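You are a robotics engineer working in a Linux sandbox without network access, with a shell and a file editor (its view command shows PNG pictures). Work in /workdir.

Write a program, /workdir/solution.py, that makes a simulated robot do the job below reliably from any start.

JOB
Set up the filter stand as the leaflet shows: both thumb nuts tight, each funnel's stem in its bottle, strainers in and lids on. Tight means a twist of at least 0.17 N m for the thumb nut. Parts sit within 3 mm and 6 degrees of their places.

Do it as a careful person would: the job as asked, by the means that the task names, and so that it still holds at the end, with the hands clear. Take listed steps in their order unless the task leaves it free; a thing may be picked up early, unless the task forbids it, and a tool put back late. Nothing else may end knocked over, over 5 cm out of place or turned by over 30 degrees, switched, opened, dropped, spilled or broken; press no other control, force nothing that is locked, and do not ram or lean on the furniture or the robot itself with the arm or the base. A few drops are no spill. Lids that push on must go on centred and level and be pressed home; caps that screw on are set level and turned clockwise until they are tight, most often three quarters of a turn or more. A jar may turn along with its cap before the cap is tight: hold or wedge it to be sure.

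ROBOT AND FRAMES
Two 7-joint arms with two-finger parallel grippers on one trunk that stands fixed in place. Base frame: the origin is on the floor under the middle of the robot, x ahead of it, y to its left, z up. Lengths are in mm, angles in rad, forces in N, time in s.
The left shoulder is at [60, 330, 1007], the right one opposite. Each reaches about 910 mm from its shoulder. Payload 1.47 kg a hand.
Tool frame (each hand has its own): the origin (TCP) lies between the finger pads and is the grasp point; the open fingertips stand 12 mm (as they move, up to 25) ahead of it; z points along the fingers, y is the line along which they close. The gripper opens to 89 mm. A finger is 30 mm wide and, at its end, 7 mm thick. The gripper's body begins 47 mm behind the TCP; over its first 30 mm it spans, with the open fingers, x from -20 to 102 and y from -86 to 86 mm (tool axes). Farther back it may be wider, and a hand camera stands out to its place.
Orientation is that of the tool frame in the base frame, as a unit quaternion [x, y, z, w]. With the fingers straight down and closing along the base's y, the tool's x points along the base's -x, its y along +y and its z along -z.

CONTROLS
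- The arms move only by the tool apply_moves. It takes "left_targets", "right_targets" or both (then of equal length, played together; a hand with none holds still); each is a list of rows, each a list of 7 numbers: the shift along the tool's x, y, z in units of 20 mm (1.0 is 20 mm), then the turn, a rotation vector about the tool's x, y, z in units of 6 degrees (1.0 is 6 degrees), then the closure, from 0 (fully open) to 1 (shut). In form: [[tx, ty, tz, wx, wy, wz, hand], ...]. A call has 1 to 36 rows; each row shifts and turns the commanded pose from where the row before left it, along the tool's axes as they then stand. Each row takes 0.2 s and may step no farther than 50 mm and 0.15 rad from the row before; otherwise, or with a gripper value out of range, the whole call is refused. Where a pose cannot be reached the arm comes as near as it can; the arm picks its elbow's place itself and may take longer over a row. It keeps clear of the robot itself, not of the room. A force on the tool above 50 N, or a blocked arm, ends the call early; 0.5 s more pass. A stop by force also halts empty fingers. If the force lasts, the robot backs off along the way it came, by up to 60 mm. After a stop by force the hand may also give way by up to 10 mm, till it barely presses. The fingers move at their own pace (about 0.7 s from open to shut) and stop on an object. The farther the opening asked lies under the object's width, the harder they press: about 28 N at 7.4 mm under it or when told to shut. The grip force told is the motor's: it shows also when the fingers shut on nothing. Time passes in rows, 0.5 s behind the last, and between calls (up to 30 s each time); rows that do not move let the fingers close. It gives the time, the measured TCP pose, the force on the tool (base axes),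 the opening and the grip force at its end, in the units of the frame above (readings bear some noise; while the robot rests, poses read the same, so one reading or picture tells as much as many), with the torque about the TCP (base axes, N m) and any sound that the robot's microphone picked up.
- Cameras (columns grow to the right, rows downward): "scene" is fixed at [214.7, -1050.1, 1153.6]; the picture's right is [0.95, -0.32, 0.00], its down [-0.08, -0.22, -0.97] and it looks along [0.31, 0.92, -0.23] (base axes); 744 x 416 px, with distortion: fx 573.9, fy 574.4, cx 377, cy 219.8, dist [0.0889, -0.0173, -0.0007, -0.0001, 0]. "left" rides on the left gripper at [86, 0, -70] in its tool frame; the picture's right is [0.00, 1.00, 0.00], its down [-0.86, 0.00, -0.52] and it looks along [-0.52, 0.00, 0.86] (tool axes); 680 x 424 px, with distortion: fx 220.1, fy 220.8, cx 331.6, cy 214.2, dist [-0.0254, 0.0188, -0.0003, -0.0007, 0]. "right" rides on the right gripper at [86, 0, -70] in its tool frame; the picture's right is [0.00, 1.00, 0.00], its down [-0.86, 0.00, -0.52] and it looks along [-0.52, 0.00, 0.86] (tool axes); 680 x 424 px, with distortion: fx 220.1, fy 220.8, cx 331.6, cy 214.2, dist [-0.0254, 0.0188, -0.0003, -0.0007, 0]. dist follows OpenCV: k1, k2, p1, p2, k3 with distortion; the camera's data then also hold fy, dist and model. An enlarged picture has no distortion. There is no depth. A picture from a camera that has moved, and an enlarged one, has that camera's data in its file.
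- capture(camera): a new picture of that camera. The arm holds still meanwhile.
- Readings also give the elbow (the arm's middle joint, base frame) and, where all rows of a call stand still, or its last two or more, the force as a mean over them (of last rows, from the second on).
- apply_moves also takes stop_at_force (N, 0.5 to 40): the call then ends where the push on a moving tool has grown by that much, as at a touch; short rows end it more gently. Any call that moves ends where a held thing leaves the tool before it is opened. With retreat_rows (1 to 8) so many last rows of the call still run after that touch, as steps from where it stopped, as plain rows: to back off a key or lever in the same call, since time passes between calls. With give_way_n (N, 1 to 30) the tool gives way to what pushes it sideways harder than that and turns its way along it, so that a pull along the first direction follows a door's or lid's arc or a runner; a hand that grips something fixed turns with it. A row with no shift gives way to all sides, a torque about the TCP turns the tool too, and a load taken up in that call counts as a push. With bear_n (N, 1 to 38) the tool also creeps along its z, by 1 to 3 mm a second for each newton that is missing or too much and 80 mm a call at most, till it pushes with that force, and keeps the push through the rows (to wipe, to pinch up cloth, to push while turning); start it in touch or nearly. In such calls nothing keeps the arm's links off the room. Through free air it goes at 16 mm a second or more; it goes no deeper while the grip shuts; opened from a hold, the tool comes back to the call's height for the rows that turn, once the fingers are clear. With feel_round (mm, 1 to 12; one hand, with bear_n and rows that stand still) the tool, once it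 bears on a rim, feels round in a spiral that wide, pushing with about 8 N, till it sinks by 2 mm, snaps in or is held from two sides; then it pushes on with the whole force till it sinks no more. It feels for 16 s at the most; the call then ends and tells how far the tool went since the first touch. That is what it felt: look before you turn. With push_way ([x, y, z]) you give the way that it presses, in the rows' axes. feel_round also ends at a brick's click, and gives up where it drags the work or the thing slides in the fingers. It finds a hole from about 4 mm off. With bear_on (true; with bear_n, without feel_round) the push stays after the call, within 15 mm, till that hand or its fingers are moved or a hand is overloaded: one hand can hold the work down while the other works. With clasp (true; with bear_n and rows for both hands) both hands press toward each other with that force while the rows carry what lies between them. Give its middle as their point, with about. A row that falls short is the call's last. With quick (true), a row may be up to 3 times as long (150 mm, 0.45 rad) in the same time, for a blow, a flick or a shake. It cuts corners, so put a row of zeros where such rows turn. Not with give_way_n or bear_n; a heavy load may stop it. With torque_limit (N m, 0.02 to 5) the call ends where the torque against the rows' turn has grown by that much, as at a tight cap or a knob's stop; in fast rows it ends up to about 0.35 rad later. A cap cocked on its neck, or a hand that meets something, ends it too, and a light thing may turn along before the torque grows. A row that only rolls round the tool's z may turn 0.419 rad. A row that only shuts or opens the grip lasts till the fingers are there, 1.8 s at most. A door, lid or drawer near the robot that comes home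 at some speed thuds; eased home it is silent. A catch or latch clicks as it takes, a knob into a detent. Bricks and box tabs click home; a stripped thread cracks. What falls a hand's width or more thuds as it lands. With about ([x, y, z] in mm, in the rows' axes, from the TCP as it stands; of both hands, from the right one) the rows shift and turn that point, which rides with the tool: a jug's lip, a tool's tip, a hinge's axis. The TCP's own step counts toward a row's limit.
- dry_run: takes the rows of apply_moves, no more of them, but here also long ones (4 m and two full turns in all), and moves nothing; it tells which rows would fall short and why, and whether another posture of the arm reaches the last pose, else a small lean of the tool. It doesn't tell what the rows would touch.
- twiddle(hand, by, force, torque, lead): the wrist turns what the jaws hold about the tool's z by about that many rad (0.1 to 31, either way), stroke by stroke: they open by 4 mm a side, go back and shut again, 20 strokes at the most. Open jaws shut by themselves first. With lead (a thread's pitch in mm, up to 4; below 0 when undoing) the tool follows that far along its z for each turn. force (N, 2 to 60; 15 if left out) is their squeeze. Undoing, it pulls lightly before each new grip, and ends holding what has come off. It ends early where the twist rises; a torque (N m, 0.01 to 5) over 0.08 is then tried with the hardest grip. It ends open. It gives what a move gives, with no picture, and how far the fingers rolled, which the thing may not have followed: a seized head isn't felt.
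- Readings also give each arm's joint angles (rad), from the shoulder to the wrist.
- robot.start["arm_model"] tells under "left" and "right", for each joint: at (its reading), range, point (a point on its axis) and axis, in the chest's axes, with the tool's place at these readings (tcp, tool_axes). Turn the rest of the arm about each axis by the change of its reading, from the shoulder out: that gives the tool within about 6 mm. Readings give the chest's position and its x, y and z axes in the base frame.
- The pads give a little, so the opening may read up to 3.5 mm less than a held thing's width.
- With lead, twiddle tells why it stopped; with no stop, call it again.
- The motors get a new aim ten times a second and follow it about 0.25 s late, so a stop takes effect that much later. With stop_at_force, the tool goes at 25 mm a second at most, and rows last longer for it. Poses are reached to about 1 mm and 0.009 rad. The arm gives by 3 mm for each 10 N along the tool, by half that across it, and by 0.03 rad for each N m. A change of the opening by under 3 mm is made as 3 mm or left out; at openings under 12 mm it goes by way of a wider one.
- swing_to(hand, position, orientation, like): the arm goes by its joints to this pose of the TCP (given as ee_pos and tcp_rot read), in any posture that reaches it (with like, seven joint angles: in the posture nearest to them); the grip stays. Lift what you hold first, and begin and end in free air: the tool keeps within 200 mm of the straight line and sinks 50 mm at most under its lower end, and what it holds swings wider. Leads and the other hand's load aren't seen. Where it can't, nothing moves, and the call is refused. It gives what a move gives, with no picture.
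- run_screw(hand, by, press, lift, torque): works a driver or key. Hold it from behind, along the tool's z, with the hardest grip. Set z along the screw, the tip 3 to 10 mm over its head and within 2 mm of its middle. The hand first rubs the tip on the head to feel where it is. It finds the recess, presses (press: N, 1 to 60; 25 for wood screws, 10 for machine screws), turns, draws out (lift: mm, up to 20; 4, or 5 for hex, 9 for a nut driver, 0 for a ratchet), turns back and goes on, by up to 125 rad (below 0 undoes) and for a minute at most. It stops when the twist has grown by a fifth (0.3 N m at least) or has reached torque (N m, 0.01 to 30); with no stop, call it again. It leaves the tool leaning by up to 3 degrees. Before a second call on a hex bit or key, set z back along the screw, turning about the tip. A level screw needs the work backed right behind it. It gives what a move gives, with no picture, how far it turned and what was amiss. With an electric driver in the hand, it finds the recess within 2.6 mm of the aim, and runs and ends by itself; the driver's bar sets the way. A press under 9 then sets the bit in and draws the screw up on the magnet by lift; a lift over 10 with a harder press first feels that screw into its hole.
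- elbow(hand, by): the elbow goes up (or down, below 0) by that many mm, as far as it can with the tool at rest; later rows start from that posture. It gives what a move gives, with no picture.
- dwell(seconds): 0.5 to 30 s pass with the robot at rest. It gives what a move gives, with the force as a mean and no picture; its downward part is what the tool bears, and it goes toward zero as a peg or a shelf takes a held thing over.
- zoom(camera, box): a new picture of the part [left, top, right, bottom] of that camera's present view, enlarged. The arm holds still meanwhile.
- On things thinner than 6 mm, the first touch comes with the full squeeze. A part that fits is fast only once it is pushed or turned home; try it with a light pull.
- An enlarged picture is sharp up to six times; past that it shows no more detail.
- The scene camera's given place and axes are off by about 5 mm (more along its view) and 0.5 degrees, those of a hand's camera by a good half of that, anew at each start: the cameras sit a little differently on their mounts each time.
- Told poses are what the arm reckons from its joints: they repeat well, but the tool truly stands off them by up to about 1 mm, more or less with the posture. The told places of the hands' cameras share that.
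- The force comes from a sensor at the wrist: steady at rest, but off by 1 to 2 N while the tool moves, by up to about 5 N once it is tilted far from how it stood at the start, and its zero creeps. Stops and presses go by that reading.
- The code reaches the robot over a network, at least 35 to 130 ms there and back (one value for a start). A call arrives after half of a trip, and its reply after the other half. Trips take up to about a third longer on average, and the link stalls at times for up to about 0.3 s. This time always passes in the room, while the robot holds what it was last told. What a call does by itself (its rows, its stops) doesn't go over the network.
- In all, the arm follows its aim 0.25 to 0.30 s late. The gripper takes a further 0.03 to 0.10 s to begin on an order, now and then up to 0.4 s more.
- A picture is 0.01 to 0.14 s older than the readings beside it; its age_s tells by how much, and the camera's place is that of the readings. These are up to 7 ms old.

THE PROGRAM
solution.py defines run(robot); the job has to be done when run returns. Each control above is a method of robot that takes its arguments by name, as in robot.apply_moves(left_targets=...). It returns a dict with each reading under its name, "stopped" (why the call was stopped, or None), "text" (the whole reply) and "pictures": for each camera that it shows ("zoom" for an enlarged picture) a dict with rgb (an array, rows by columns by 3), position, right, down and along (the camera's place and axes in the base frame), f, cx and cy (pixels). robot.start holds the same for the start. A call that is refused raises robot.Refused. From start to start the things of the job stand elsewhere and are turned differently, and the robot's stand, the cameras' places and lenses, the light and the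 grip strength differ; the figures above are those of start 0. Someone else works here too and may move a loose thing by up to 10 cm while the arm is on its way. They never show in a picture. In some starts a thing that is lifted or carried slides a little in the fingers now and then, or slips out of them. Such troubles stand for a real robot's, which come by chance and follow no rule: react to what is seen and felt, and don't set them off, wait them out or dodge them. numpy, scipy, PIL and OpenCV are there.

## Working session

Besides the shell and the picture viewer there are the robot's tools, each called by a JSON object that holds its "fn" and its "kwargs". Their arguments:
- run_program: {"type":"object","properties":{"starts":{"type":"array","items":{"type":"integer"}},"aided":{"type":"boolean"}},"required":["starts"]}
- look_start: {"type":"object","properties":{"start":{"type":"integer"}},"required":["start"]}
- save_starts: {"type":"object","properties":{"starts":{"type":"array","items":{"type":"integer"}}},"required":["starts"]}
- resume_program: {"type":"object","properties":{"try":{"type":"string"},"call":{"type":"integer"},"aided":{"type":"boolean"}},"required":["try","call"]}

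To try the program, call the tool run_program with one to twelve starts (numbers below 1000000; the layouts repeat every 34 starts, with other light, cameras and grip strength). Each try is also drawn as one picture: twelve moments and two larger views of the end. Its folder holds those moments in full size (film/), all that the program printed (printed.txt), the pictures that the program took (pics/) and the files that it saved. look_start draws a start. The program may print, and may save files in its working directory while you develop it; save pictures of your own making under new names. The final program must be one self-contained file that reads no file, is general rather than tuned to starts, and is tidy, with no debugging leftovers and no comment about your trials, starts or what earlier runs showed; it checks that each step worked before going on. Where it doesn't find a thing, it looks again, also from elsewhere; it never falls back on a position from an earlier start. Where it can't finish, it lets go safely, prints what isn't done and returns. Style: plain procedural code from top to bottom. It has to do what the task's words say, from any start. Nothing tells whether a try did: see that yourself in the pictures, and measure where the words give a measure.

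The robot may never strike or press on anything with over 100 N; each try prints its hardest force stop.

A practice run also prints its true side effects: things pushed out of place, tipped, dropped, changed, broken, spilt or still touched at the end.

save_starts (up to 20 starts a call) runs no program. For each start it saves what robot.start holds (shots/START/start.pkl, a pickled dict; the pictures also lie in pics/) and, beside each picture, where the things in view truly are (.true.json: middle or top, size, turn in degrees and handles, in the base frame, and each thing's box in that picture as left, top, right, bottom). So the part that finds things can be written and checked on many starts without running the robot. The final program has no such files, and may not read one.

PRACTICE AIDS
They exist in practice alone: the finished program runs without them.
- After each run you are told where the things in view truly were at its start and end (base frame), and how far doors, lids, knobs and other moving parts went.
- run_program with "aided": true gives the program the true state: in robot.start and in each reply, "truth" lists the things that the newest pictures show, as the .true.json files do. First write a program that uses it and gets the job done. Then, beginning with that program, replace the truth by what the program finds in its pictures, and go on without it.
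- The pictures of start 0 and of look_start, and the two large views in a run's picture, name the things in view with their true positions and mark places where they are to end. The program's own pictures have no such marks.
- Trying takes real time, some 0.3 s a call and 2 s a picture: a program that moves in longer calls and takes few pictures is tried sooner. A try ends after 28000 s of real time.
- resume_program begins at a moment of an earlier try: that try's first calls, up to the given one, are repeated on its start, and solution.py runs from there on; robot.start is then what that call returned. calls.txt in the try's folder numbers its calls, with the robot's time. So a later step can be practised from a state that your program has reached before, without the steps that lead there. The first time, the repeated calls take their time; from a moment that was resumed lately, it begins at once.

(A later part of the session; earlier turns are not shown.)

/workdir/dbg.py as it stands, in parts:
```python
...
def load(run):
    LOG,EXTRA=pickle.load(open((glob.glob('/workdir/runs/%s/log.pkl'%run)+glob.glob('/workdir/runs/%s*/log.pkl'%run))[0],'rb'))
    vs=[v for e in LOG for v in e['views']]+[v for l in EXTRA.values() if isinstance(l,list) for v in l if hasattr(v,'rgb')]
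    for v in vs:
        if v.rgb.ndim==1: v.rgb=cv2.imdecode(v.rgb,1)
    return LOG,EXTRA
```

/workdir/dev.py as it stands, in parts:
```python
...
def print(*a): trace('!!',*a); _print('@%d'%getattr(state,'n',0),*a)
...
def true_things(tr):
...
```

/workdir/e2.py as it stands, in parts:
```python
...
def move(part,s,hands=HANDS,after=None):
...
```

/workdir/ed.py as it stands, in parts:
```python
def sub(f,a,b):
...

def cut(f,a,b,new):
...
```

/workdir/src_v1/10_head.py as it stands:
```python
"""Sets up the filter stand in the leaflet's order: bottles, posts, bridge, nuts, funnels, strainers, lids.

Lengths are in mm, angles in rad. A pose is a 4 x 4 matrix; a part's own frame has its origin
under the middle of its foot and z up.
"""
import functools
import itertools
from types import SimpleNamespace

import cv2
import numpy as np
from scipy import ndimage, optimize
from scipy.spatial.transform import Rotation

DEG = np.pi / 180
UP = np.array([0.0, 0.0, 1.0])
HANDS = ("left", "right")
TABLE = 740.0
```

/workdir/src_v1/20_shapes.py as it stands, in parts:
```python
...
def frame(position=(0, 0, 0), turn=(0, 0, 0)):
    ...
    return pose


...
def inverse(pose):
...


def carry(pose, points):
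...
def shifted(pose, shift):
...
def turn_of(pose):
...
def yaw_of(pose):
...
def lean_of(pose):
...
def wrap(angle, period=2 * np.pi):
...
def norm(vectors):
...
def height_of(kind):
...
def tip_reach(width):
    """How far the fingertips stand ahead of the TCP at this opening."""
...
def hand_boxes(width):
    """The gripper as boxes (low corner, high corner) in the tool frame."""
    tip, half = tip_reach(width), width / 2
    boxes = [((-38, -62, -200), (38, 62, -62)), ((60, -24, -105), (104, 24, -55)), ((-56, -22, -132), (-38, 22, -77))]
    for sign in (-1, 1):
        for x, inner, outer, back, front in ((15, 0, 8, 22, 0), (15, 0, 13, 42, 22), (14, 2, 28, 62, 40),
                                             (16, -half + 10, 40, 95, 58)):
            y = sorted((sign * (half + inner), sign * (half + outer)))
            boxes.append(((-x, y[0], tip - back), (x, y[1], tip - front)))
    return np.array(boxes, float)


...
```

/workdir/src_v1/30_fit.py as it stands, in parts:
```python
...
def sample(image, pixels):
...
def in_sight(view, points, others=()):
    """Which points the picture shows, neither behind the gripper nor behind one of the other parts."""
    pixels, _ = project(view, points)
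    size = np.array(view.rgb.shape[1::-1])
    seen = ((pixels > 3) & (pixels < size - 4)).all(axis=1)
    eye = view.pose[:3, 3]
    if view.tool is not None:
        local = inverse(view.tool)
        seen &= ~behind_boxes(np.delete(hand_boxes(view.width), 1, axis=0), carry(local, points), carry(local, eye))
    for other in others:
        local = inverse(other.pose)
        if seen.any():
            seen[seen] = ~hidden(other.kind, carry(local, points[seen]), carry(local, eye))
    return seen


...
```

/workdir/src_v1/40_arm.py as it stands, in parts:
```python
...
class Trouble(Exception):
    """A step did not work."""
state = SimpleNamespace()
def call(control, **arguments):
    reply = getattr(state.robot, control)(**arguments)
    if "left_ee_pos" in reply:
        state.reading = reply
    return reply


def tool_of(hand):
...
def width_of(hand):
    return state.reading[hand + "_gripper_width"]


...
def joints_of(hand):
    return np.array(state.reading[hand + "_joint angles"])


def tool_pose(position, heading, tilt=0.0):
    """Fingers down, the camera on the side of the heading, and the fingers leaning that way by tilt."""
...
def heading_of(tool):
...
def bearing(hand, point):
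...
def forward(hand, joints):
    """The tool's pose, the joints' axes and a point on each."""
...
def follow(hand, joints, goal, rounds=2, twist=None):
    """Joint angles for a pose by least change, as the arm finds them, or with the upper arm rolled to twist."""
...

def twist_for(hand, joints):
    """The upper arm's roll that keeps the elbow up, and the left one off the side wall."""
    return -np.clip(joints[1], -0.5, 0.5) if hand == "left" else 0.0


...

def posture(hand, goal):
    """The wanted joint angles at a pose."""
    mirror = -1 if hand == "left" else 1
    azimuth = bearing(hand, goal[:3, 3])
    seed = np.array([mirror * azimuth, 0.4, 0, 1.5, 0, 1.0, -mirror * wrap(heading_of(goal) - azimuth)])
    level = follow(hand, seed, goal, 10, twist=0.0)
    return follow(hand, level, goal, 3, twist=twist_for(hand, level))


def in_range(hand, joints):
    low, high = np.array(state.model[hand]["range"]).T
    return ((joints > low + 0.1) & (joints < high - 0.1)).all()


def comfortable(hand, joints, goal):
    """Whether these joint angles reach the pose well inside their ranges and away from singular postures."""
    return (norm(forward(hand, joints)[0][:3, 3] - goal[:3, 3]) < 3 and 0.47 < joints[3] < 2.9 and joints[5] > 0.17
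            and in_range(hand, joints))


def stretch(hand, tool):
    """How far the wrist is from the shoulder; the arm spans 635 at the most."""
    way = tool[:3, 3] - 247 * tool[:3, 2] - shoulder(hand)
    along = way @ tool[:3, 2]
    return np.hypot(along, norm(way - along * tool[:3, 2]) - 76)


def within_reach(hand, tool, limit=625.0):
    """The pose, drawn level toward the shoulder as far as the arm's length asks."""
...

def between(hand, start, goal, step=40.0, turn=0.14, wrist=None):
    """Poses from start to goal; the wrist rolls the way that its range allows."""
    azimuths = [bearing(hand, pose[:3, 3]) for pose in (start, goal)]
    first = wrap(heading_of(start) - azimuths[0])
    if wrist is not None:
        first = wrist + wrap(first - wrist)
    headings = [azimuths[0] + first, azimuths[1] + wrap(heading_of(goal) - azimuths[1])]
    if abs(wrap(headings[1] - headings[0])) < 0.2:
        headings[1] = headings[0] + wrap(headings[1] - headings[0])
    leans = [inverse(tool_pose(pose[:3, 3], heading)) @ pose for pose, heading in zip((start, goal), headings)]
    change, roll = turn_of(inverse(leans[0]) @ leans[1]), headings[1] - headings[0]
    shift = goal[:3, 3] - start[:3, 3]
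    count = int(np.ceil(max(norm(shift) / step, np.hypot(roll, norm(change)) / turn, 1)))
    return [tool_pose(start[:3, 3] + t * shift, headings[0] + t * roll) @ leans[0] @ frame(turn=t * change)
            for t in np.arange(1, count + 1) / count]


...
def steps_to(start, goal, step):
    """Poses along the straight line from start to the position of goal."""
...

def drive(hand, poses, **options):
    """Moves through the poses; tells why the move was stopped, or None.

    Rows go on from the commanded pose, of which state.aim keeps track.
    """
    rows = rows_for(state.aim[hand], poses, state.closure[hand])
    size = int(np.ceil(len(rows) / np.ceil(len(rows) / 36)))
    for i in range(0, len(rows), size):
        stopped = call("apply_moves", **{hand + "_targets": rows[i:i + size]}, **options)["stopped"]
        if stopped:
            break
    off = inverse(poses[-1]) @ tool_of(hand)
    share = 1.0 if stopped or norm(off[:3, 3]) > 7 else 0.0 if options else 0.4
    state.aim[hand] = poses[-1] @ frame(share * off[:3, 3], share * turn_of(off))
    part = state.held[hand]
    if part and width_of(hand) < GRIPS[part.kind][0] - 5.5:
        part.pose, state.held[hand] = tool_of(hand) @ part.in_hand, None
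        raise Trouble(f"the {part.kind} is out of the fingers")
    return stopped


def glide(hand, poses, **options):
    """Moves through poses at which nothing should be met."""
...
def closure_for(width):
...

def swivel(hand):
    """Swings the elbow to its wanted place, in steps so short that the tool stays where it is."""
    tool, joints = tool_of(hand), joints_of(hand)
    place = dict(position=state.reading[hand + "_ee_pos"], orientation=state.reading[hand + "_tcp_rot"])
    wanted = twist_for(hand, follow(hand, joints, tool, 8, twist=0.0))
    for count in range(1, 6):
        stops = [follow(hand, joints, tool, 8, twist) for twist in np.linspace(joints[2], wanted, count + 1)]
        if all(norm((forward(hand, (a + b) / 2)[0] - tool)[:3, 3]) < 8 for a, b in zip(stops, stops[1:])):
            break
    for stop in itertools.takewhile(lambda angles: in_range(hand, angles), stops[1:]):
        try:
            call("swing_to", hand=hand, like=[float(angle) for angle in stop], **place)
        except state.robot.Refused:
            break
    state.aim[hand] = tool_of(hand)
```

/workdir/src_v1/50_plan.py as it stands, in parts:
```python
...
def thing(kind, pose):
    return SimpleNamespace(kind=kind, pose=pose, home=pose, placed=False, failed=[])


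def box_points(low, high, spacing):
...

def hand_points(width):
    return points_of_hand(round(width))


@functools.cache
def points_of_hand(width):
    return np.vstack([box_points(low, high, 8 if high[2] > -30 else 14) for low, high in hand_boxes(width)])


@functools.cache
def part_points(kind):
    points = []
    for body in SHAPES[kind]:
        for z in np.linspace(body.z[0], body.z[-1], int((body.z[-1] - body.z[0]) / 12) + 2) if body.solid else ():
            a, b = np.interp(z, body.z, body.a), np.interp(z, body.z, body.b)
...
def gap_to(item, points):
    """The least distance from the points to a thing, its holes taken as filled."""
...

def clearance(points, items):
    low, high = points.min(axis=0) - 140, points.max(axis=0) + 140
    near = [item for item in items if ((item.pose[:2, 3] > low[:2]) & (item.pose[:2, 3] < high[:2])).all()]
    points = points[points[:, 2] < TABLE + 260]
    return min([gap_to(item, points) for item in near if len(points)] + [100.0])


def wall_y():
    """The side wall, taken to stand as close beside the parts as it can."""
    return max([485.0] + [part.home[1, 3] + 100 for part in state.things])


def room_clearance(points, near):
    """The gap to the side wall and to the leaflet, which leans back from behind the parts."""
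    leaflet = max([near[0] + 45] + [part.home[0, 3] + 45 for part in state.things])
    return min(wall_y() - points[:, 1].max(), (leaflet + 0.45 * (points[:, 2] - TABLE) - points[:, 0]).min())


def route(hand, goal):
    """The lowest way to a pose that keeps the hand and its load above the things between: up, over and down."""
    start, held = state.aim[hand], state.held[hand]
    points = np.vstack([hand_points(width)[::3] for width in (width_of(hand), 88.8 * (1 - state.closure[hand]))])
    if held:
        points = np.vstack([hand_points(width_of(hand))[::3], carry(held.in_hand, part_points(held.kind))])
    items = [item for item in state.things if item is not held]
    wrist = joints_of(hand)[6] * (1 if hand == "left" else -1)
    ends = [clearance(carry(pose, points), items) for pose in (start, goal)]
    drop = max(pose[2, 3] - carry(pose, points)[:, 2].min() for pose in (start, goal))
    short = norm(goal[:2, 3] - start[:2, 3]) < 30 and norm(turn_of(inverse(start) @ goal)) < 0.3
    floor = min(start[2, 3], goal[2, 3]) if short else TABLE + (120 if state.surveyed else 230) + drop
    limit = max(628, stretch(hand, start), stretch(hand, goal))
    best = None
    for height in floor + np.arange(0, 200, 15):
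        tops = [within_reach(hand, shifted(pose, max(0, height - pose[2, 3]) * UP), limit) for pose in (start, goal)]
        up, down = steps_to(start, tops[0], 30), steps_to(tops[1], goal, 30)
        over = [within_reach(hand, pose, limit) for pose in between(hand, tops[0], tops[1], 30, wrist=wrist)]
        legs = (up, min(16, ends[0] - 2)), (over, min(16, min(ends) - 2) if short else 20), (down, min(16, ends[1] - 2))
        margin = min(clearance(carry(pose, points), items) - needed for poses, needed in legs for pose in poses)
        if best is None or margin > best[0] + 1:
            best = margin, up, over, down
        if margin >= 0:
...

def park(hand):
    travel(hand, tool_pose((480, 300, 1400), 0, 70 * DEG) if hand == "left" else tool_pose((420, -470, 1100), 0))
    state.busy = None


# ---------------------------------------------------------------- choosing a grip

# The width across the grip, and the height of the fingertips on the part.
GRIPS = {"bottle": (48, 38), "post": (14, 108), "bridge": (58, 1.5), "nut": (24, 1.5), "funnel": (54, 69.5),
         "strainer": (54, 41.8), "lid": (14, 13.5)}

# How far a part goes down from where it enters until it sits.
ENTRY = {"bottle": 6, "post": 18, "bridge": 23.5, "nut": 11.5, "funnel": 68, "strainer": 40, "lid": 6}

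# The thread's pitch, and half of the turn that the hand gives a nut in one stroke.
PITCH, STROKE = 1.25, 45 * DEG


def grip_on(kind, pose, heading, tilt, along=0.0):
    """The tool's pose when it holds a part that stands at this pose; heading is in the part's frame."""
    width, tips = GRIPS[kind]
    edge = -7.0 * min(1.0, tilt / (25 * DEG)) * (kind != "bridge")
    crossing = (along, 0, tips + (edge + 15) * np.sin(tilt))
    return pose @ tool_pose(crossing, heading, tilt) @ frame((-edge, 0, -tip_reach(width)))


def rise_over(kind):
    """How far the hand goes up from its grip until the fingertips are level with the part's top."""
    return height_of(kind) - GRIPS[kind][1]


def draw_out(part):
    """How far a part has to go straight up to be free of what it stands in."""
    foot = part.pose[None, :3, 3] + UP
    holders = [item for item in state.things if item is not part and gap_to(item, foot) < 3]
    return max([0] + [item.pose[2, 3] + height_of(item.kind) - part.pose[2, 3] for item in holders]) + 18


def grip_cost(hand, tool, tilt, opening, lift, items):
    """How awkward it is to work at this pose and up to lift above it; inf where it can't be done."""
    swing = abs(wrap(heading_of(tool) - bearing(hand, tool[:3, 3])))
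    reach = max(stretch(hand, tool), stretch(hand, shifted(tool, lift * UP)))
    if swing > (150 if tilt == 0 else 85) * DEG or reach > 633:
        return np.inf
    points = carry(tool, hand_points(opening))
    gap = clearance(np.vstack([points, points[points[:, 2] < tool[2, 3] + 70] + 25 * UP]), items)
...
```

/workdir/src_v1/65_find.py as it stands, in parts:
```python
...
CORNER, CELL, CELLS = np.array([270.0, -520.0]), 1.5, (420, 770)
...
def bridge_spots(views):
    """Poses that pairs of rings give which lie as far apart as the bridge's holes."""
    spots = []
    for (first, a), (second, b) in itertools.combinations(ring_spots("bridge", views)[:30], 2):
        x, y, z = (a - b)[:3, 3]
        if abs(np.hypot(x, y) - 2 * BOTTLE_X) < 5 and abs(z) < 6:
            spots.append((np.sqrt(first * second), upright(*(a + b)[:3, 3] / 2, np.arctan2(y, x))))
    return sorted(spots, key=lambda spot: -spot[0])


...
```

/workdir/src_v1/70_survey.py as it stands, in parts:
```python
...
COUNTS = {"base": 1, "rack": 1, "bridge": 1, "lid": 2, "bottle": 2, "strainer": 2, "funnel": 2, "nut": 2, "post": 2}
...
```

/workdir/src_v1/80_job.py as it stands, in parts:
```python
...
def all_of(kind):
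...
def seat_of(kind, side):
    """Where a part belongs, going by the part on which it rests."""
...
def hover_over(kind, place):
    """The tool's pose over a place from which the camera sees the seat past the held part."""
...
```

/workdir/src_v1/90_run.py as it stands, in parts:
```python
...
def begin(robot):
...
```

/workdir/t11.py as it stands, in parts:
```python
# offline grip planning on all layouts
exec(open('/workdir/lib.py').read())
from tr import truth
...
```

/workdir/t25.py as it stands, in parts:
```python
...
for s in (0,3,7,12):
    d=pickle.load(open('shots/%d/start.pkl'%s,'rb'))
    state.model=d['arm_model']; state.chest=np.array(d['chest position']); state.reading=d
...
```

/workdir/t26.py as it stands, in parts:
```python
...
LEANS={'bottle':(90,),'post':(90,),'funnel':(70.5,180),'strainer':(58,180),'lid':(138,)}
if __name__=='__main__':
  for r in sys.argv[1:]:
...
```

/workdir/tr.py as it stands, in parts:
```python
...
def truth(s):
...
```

```bash
cd /workdir && python3 - <<'E'
from ed import *
sub('src/20_shapes.py',"boxes = [((-38, -62, -200), (38, 62, -62)), ((60, -24, -105), (104, 24, -55)), ((-56, -22, -132), (-38, 22, -77))]",
"""boxes = [((60, -24, -105), (104, 24, -55)), ((-38, -62, -200), (38, 62, -62)), ((-20, -45, -62), (20, 45, -47)),
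             ((-56, -22, -132), (-38, 22, -77))]""")
sub('src/20_shapes.py','"""The gripper as boxes (low corner, high corner) in the tool frame."""','"""The camera and the gripper as boxes (low corner, high corner) in the tool frame."""')
sub('src/30_fit.py',"np.delete(hand_boxes(view.width), 1, axis=0)","hand_boxes(view.width)[1:]")
f='src/40_arm.py'
sub(f,'''    reply = getattr(state.robot, control)(**arguments)
''','''    try:
        reply = getattr(state.robot, control)(**arguments)
    except state.robot.Refused as refusal:
        raise Trouble(f"{control} was refused ({refusal})") from refusal
''')
cut(f,'def twist_for','def posture','''def postures_along(hand, joints, poses):
    return list(itertools.accumulate(poses, functools.partial(follow, hand), initial=joints))


''')
cut(f,'def posture(hand','def stretch','''def posture(hand, goal):
    """The wanted joint angles at a pose: the elbow up, and the left one off the side wall."""
    mirror = -1 if hand == "left" else 1
    azimuth = bearing(hand, goal[:3, 3])
    seed = np.array([mirror * azimuth, 0.4, 0, 1.5, 0, 1.0, -mirror * wrap(heading_of(goal) - azimuth)])
    level = follow(hand, seed, goal, 10, twist=0.0)
    return follow(hand, level, goal, 3, twist=-np.clip(level[1], -0.5, 0.5) if hand == "left" else 0.0)


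def supple(hand, joints):
    """Whether the joints are inside their ranges and the wrist is away from its singular posture."""
    low, high = np.array(state.model[hand]["range"]).T
    return ((joints > low + 0.1) & (joints < high - 0.1)).all() and abs(joints[4]) < 1.7 and joints[5] > 0.17


def comfortable(hand, joints, goal):
    """Whether these joint angles reach the pose with room to move."""
    off = inverse(goal) @ forward(hand, joints)[0]
    return norm(off[:3, 3]) < 3 and norm(turn_of(off)) < 0.02 and 0.47 < joints[3] < 2.9 and supple(hand, joints)


''')
sub(f,'''    part = state.held[hand]
    if part and width_of(hand) < GRIPS[part.kind][0] - 5.5:
        part.pose, state.held[hand] = tool_of(hand) @ part.in_hand, None
        raise Trouble(f"the {part.kind} is out of the fingers")
    return stopped
''','''    check_hold(hand)
    return stopped
''')
sub(f,'''def drive(hand, poses''','''def check_hold(hand):
    part = state.held[hand]
    if part and width_of(hand) < GRIPS[part.kind][0] - 5.5:
        part.pose, part.lost, state.held[hand] = tool_of(hand) @ part.in_hand, True, None
        raise Trouble(f"the {part.kind} is out of the fingers")


def drive(hand, poses''')
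cut(f,'def swivel',None,'''def swing(hand, joints):
    """Takes the arm by its joints to these angles."""
    start = joints_of(hand)
    for stop in np.linspace(start, joints, int(abs(joints - start)[:6].max() / 0.9) + 2)[1:]:
        pose = forward(hand, stop)[0]
        stopped = call("swing_to", hand=hand, position=pose[:3, 3].tolist(), like=stop.tolist(),
                       orientation=Rotation.from_matrix(pose[:3, :3]).as_quat().tolist())["stopped"]
        state.aim[hand] = tool_of(hand)
        check_hold(hand)
        if stopped:
            raise Trouble(f"the {hand} arm met something")

''')
f='src/50_plan.py'
sub(f,"placed=False, failed=[])","placed=False, lost=False, failed=[])")
cut(f,'def hand_points','@functools.cache\ndef part_points','''def hand_points(width):
    return points_of_hand(round(width))


@functools.cache
def points_of_hand(width):
    return np.vstack([box_points(low, high, 8 if high[2] > -30 else 14) for low, high in hand_boxes(width)])


def fingertips(width):
    return [(x, side * (width / 2 + out), tip_reach(width)) for x in (-15, 0, 15) for side in (-1, 1) for out in (0, 8)]


''')
cut(f,'def clearance','def park','''def clearance(points, items):
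    low, high = points.min(axis=0) - 170, points.max(axis=0) + 170
    near = [item for item in items if ((item.pose[:2, 3] > low[:2]) & (item.pose[:2, 3] < high[:2])).all()]
    points = points[points[:, 2] < TABLE + 280]
    return min([gap_to(item, points) for item in near if len(points)] + [100.0])


def wall_y():
    """The side wall, taken to stand as close beside the parts as it can."""
    return max([485.0] + [max(item.home[1, 3] + 100, item.pose[1, 3] + 30) for item in state.things])


def leaflet_x():
    """The foot of the leaflet, which leans back from behind the parts, taken to stand as close to them as it can."""
    return max([725.0] + [max(item.home[0, 3] + 45, item.pose[0, 3] + 30) for item in state.things])


def room_clearance(points):
    """The gap to the side wall and to the leaflet."""
    return min(wall_y() - points[:, 1].max(), (leaflet_x() + 0.45 * (points[:, 2] - TABLE) - points[:, 0]).min())


def gaps_at(hand, joints, points, items):
    """In a posture, the gaps from the hand's points to the things, from the arm to them, and from both to the room."""
    tool, axes, pivots = forward(hand, joints)
    wrist, elbow, points = pivots[5], pivots[3], carry(tool, points)
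    forearm = axes[4] * np.sign(axes[4] @ (elbow - wrist))
    balls = np.vstack([wrist + np.outer((-50, 0, 50), axes[5]), wrist + np.outer((70, 140, 210), forearm),
                       carry(tool, [(0, 0, -247), (0, 0, -200)])])
    return np.array([clearance(points, items), min(clearance(balls, items), balls[:, 2].min() - TABLE) - 50,
                     min(room_clearance(points), room_clearance(balls) - 50, wall_y() - 135 - elbow[1])])


def crossings(hand, first, over, last):
    """Ways across from one posture to another, each as (stops of a swing or None for a straight move, postures)."""
    straight = postures_along(hand, first, over)
    if abs(straight[-1] - last).max() < 0.45 and all(supple(hand, joints) for joints in straight[1:]):
        yield None, straight
    for count in (1, 2, 3):
        stops = [posture(hand, over[len(over) * i // count]) for i in range(1, count)] + [last]
        if all(supple(hand, joints) for joints in stops[:-1]):
            yield stops, np.vstack([np.linspace(a, b, 2 + 16 // count) for a, b in zip([first] + stops, stops)])


def route(hand, goal):
    """The lowest way to a pose that keeps clear of everything: the poses up, over and down, and a swing's stops."""
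    start, held = state.aim[hand], state.held[hand]
    points = np.vstack([hand_points(width)[::3] for width in (width_of(hand), 88.8 * (1 - state.closure[hand]))])
    if held:
        points = np.vstack([hand_points(width_of(hand))[::3], carry(held.in_hand, part_points(held.kind))])
    items = [item for item in state.things if item is not held]
    now, wanted = follow(hand, joints_of(hand), start), posture(hand, goal)
    needed = [np.minimum((16, 10, 10), gaps_at(hand, joints, points, items) - 2) for joints in (now, wanted)]
    short = norm(goal[:2, 3] - start[:2, 3]) < 30 and norm(turn_of(inverse(start) @ goal)) < 0.3
    level = TABLE + (120 if state.surveyed else 230)
    drop = max(pose[2, 3] - carry(pose, points)[:, 2].min() for pose in (start, goal))
    limit = max(628, stretch(hand, start), stretch(hand, goal))
    best = (-np.inf,)
    for height in (min(start[2, 3], goal[2, 3]) if short else level + drop) + np.arange(0, 240, 20):
        tops = [within_reach(hand, shifted(pose, max(0, height - pose[2, 3]) * UP), limit) for pose in (start, goal)]
        up, down = steps_to(start, tops[0], 30), steps_to(tops[1], goal, 30)
        rise, fall = postures_along(hand, now, up), postures_along(hand, wanted, steps_to(goal, tops[1], 30))
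        over = [within_reach(hand, pose, limit) for pose in between(hand, *tops, 30, wrist=rise[-1][6])]
        ends = min((gaps_at(hand, joints, points, items) - least).min()
                   for leg, least in zip((rise, fall), needed) for joints in leg)
        for stops, postures in crossings(hand, rise[-1], over, fall[-1]):
            near = short and not stops
            least = np.maximum(np.minimum(*needed), (-np.inf if near else 20, -np.inf, -np.inf))
            sag = 0 if near else min(carry(forward(hand, joints)[0], points)[:, 2].min() for joints in postures) - level
            margin = min(ends, sag + 10, *((gaps_at(hand, q, points, items) - least).min() for q in postures))
            if margin >= 0:
                return up, over, down, stops
            if margin > best[0] + 1:
                best = margin, up, over, down, stops
    if best[0] < -20:
        raise Trouble(f"no clear way for the {hand} hand")
    return best[1:]


def travel(hand, goal):
    """Takes a hand to a pose in free air, with the other hand out of the way."""
    other = HANDS[1 - HANDS.index(hand)]
    if state.busy == other:
        park(other)
    state.busy = hand
    up, over, down, stops = route(hand, goal)
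    if not stops:
        return glide(hand, up + over + down)
    glide(hand, [state.aim[hand]] + up)
    for stop in stops:
        swing(hand, stop)
    return glide(hand, over[-1:] + down)


''')
cut(f,'# ---------------------------------------------------------------- choosing a grip',None,'''# ---------------------------------------------------------------- choosing a grip

# The width across the grip, and the lowest and the highest place for the fingertips on the part.
GRIPS = {"bottle": (48, 38, 62), "post": (14, 108, 130), "bridge": (58, 1.5, 10.5), "nut": (24, 1.5, 11.5),
         "funnel": (54, 69.5, 80.5), "strainer": (54, 41.8, 49.5), "lid": (14, 13.5, 25)}

# How far a part goes down from where it enters until it sits.
ENTRY = {"bottle": 6, "post": 18, "bridge": 23.5, "nut": 11.5, "funnel": 68, "strainer": 40, "lid": 6}

# The thread's pitch, and half of the turn that the hand gives a nut in one stroke.
PITCH, STROKE = 1.25, 45 * DEG

# For a change of grip on the table: the leans (degrees) at which a part may be let go, each with that at which it rests.
RELEASES = {"bottle": ((0, 0),), "post": ((90, 90),), "bridge": ((0, 0),), "nut": ((0, 0), (25, 0)), "lid": ((0, 0),),
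            "funnel": ((70.5, 70.5), (100, 70.5)), "strainer": ((58, 58), (95, 58))}


def resting(kind, x, y, z, lean, yaw):
    """The pose of a part whose top leans toward yaw, with its middle over x, y and its lowest point at z."""
    pose = frame(turn=yaw * UP) @ frame(turn=(0, lean, 0)) @ frame((0, 0, -height_of(kind) / 2))
    return shifted(pose, (x, y, z - carry(pose, part_points(kind))[:, 2].min()))


def toppled(part):
    return lean_of(part.pose) > 25 * DEG


@functools.cache
def grip_on(kind, heading, tilt, along, lying):
    """The tool's pose in the frame of a part that it holds at a tilt from its axis; None if the palm is in the way.

    The more the hand is tilted, the farther the leading corner of its fingertips reaches past the axis.
    """
    width, low, high = GRIPS[kind]
    slant, side, flipped = np.arcsin(abs(np.sin(tilt))), -1 if tilt < 0 else 1, abs(tilt) > np.pi / 2
    past = min(8, slant / (3 * DEG) - 15, width / 2 - 1.5 - 30 * np.cos(slant) if lying else np.inf)
    tool = (frame(turn=heading * UP) @ tool_pose((side * past + along, 0, high if flipped else low), 0, tilt)
            @ frame((15 * (-side if flipped else side), 0, -tip_reach(width))))
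    body = np.vstack([box_points(*box, 4) for box in hand_boxes(width)[[0, 2, 3]]])
    return tool if gap_to(thing(kind, np.eye(4)), carry(tool, body)) > 3 else None


def lifted(tool, rise):
    """The pose drawn up, square to the line along which the fingers close."""
    way = UP - tool[2, 1] * tool[:3, 1]
    return shifted(tool, rise * way / way[2])


def rise_over(kind, pose, tool):
    """How far the hand goes up from its grip until the fingertips are level with the part's top."""
    return carry(pose, part_points(kind))[:, 2].max() - carry(tool, fingertips(GRIPS[kind][0]))[:, 2].min()


def draw_out(part):
    """How far a part has to go straight up to be free of what it stands in."""
    foot = part.pose[None, :3, 3] + UP
    holders = [item for item in state.things if item is not part and gap_to(item, foot) < 3]
    return max([0] + [item.pose[2, 3] + height_of(item.kind) - part.pose[2, 3] for item in holders]) + 18


def grip_cost(hand, tool, width, opening, lift, items):
    """How awkward it is to work at this pose and up to lift above it; inf where it can't be done."""
    if tool[2, 2] > -np.cos(60 * DEG) or abs(tool[2, 1]) > 0.3:
        return np.inf
    roll = abs(wrap(heading_of(tool) - bearing(hand, tool[:3, 3])))
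    reach = max(stretch(hand, tool), stretch(hand, shifted(tool, lift * UP)))
    if roll > 150 * DEG or reach > 633:
        return np.inf
    points, tips = carry(tool, hand_points(opening)), carry(tool, fingertips(width))
    room = room_clearance(points)
    if room < -15 or min(points[:, 2].min(), tips[:, 2].min(), TABLE + clearance(tips, items)) < TABLE - 1.5:
        return np.inf
    points = np.vstack([points, carry(lifted(tool, 25), hand_points(opening))[points[:, 2] < tool[2, 3] + 70]])
    bridge = [item for item in items if item.kind == "bridge" and item.placed]
    gap = clearance(points, [item for item in items if not (item.kind == "bridge" and item.placed)])
    if min(gap, clearance(points, bridge)) < 0.5:
        return np.inf
    blind = clearance(carry(tool, np.linspace((86, 0, -70), (20, 0, 10), 8)), items) < 12
    return (20 / (gap + 1) + max(0, 25 - room) / 8 + max(0, reach - 600) / 15 + (roll / (150 * DEG)) ** 2 * 0.7 + blind
            + np.arccos(min(1.0, -tool[2, 2])) / (24 * DEG))


def grips_at(part, pose, choices, task):
    """For each choice (hand, tilt, along) that can "take", "rest" or "seat" a part at a pose: (cost, tool's pose)."""
    kind, width, grips = part.kind, GRIPS[part.kind][0], {}
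    items = [item for item in state.things if item is not part]
    opening, rise = (width + 16, draw_out(part)) if task == "take" else (width + 9, ENTRY[kind] + 6)
    for hand, tilt, along in choices:
        headings = np.arange(0, 360, {"post": 90, "bridge": 180, "nut": 30}.get(kind, 15)) * DEG
        strokes = kind == "nut" and task == "seat"
        if strokes:
            headings = bearing(hand, pose[:3, 3]) - yaw_of(pose) + STROKE * np.array([1, 0, -1])
        tools = [pose @ hold for hold in (grip_on(kind, heading, tilt, along, toppled(part)) for heading in headings)
                 if hold is not None]
        options = [(grip_cost(hand, tool, width, opening, rise, items), tool) for tool in tools]
        options = [(max(options, key=first)[0], tools[0])] if strokes and tools else sorted(options, key=first)
        for cost, tool in options[:6]:
            if cost < np.inf and comfortable(hand, joints := posture(hand, tool), tool):
                if (gaps_at(hand, joints, hand_points(opening), items)[1:] > (5, -15)).all():
                    grips[hand, tilt, along] = cost + abs(along) / 40, tool
                    break
    return grips


def best_pair(part, picks, places):
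    """The cheapest choice that works at both ends, as (cost, choice, tool's pose at the one end and at the other)."""
    pairs = [(picks[choice][0] + places[choice][0] + 3 * part.failed.count(choice), choice, picks[choice][1],
              places[choice][1]) for choice in picks if choice in places]
    return min(pairs, key=first, default=(np.inf,))


def rests_for(part):
    """Poses on bare table at which a part may be let go, each with the pose that it then takes; near ones first."""
    kind, room = part.kind, cv2.distanceTransform(state.bare.astype(np.uint8), cv2.DIST_L2, 5) * CELL
    items = [item for item in state.things if item is not part]
    spots = [(x, y) for x in range(360, int(leaflet_x()) - 40, 40) for y in range(-360, int(wall_y()) - 80, 40)]
    for x, y in sorted(spots, key=lambda spot: norm(spot - part.pose[:2, 3])):
        for leans in RELEASES[kind][:None if toppled(part) else 1]:
            for yaw in np.arange(0, 360, 30 if leans[0] or kind == "bridge" else 360) * DEG:
                poses = [resting(kind, x, y, TABLE, lean * DEG, yaw) for lean in leans]
                points = carry(poses[1], part_points(kind))
                if sample(room, (points[None, :, :2] - CORNER) / CELL).min() > 20 and clearance(points, items) > 25:
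                    yield poses


def plan_move(part, seat):
    """The best move of a part: to its seat or, where no one grip does that, to a rest on the table on the way there.

    Gives the choice of grip, the tool's poses at both ends, and the pose at that rest or None.
    """
    tilts = np.arange(-176, 180, 8) if toppled(part) else np.arange(0, 60, 8)
    choices = list(itertools.product(HANDS, tilts * DEG, (0, -20, 20, -40, 40) if part.kind == "bridge" else (0,)))
    picks, places = grips_at(part, part.pose, choices, "take"), grips_at(part, seat, choices, "seat")
    best = *best_pair(part, picks, places), None
    rests = rests_for(part) if picks and places and best[0] == np.inf else ()
    for number, (release, rest) in enumerate(rests):
        cost, *move = best_pair(part, picks, grips_at(part, release, picks, "rest"))
        if cost < best[0]:
            cost += min(30, best_pair(part, grips_at(part, rest, places, "take"), places)[0])
            best = (cost, *move, rest) if cost < best[0] else best
        if best[0] < 10 + number / 20:
            break
    if best[0] == np.inf:
        raise Trouble(f"no grip reaches the {part.kind} and its place")
    return best[1:]

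''')
sub('src/10_head.py','import itertools\n','import itertools\nimport operator\n')
sub('src/10_head.py','TABLE = 740.0\n','TABLE = 740.0\nfirst = operator.itemgetter(0)\n')
f='src/40_arm.py'
cut(f,'def between(','    leans = [','''def between(hand, start, goal, step=40.0, turn=0.14, wrist=None):
    """Poses from start to goal; from its last joint's angle on, the wrist rolls the way that its range allows."""
    azimuths = [bearing(hand, pose[:3, 3]) for pose in (start, goal)]
    rolls = [wrap(heading_of(pose) - azimuth) for pose, azimuth in zip((start, goal), azimuths)]
    if wrist is not None:
        wrist *= 1 if hand == "left" else -1
        rolls[0] = wrist + wrap(rolls[0] - wrist)
    headings = np.add(azimuths, rolls)
    if abs(wrap(headings[1] - headings[0])) < 0.2:
        headings[1] = headings[0] + wrap(headings[1] - headings[0])
''')
sub('src/50_plan.py','def crossings(hand, first, over, last)','def crossings(hand, start, over, last)')
sub('src/50_plan.py','postures_along(hand, first, over)','postures_along(hand, start, over)')
sub('src/50_plan.py','zip([first] + stops, stops)','zip([start] + stops, stops)')
sub('src/65_find.py','''for (first, a), (second, b) in itertools''','''for (one, a), (other, b) in itertools''')
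sub('src/65_find.py','np.sqrt(first * second)','np.sqrt(one * other)')
E
cat > t30.py <<'E'
# offline planning (grips + routes) on layouts; optional toppled samples
exec(open('/workdir/lib.py').read())
from tr import truth
import sys
exec(open('dev.py').read().split('NAMES=')[1].split('_run=')[0].join(['NAMES=','']))
def setup(s):
    begin(SimpleNamespace(start=pickle.load(open('shots/%d/start.pkl'%s,'rb'))))
    T=truth(s); T=T if isinstance(T,list) else list(T.values()); state.things=true_things(T); state.surveyed=True
    state.reading=dict(state.reading)
    front=min(t.pose[0,3] for t in state.things)-55
    X=CORNER[0]+CELL*np.arange(CELLS[0])[None]; Y=CORNER[1]+CELL*np.arange(CELLS[1])[:,None]
    state.bare=(X>front)&(Y>-350)
    b=all_of('bridge')[0].pose; state.bare&=np.hypot(X-b[0,3],Y-b[1,3])>75
def put(hand,tool,w,joints=None):
    state.aim[hand]=tool; state.reading[hand+'_joint angles']=posture(hand,tool) if joints is None else joints; state.reading[hand+'_gripper_width']=w; state.closure[hand]=closure_for(w)
STAT=[]
def go(hand,goal):
    t=time.time()
    try: up,over,down,stops=route(hand,goal)
    except Trouble: return '!'
    q=postures_along(hand,stops[-1],down)[-1] if stops else postures_along(hand,joints_of(hand),up+over+down)[-1]
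    put(hand,goal,width_of(hand),q); STAT.append((time.time()-t,over[-1][2,3]))
    return str(len(stops)) if stops else '-'
PARK={'left':tool_pose((480,300,1400),0,70*DEG),'right':tool_pose((420,-470,1100),0)}
def simulate(part,ch,pick,place,rest):
    hand=ch[0]; kind=part.kind; r=''
    if state.busy!=hand:
        r+='p'+go(state.busy,PARK[state.busy]); state.busy=hand
    state.reading[hand+'_gripper_width']=GRIPS[kind][0]+16; state.closure[hand]=closure_for(GRIPS[kind][0]+16)
    r+=go(hand,within_reach(hand,lifted(pick,rise_over(kind,part.pose,pick)+25),633))
    put(hand,shifted(pick,draw_out(part)*UP),GRIPS[kind][0],follow(hand,joints_of(hand),shifted(pick,draw_out(part)*UP),6)); part.in_hand=inverse(pick)@part.pose; state.held[hand]=part
    r+=go(hand,within_reach(hand,hover_over(kind,place) if rest is None else lifted(place,30),633)); state.held[hand]=None
    return r
def steps():
    far=1 if all_of('base')[0].pose[0,0]>0 else -1
    for kind in ("bottle", "post", "bridge", "nut", "funnel", "strainer", "lid"):
        for o in (1,-1)[:COUNTS[kind]]:
            side=o*far; seat=seat_of(kind,side); c=[i for i in all_of(kind) if not i.placed]
            part=min(c,key=lambda item: norm((item.pose - seat)[:2, 3])) if c else thing(kind,seat)
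            if not c: state.things.append(part)
            else: yield part,seat
            part.pose=seat; part.placed=True; part.side=side
if __name__=='__main__':
  for s in eval(sys.argv[1]):
    setup(s); out=[]; t0=time.time()
    for h in HANDS: put(h,PARK[h],88)
    for part,seat in steps():
        try:
            ch,pick,place,rest=plan_move(part,seat); r=simulate(part,ch,pick,place,rest)
            h=ch[0]; up=lifted(place,rise_over(part.kind,seat,place)+26); up=within_reach(h,up,633); put(h,up,GRIPS[part.kind][0]+9,follow(h,joints_of(h),up,6))
            out.append('%s:%s%d%s%s%s'%(part.kind[:2],ch[0][0],round(ch[1]/DEG),'/%d'%ch[2] if ch[2] else '','R' if rest is not None else '',r))
        except Trouble as e: out.append(part.kind+':FAIL')
    print(s,*out,'%.0fs'%(time.time()-t0),flush=True)
  print('route time',np.mean([a for a,b in STAT]),max(a for a,b in STAT))
E
python3 t30.py "range(0,2)"
```

```text
0 bo:r0-- bo:r0-- po:r32-1 po:r81- br:r011 nu:r16-1 nu:r01- fu:l16p-2- fu:l24-- st:l8-- st:l1611 li:r8p11- li:l16p111 12s
1 bo:r16-1 bo:r0-- po:r2422 po:r0-- br:r8-- nu:r323- nu:r01- fu:r24-- fu:r8-1 st:l32p11- st:l1611 li:r16p12- li:l16p111 9s
route time 0.10264911733824632 0.3395516872406006
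```

```bash
cd /workdir && ls && wc -l src/* src_v1/* && cat build.sh
```

```text
__pycache__
all.txt
build.sh
cam.py
dbg.py
dev.py
e1.py
e2.py
e3.py
ed.py
exp_lib.py
lib.py
m.py
meas.py
mont.py
pics
runs
sf.py
shots
show.py
solution.py
src
src_v1
st.sh
start0
t1.py
t10.py
t11.py
t12.py
t13.py
t14.py
t15.py
t16.py
t2.py
t20.py
t21.py
t22.py
t23.py
t24.py
t25.py
t26.py
t27.py
t28.py
t3.py
t30.py
t4.py
t5.py
t6.py
t7.py
t8.py
t9.py
tags.py
tr.py
v
x1.py
x2.py
x3.py
xq.py
    21 src/10_head.py
   182 src/20_shapes.py
   150 src/30_fit.py
   227 src/40_arm.py
   297 src/50_plan.py
    42 src/60_look.py
   169 src/65_find.py
    52 src/70_survey.py
   263 src/80_job.py
    30 src/90_run.py
    19 src_v1/10_head.py
   181 src_v1/20_shapes.py
   150 src_v1/30_fit.py
   227 src_v1/40_arm.py
   214 src_v1/50_plan.py
    42 src_v1/60_look.py
   169 src_v1/65_find.py
    52 src_v1/70_survey.py
   263 src_v1/80_job.py
    30 src_v1/90_run.py
  2780 total
#!/bin/bash
# build.sh            -> final ; build.sh dev [extra.py] -> with dev wrapper
cd /workdir
if [ -z "$1" ]; then cat src/[1-9]*.py > solution.py; else cat src/[1-9]*.py dev.py $2 > solution.py; fi
python3 -m py_compile solution.py && wc -l solution.py
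```

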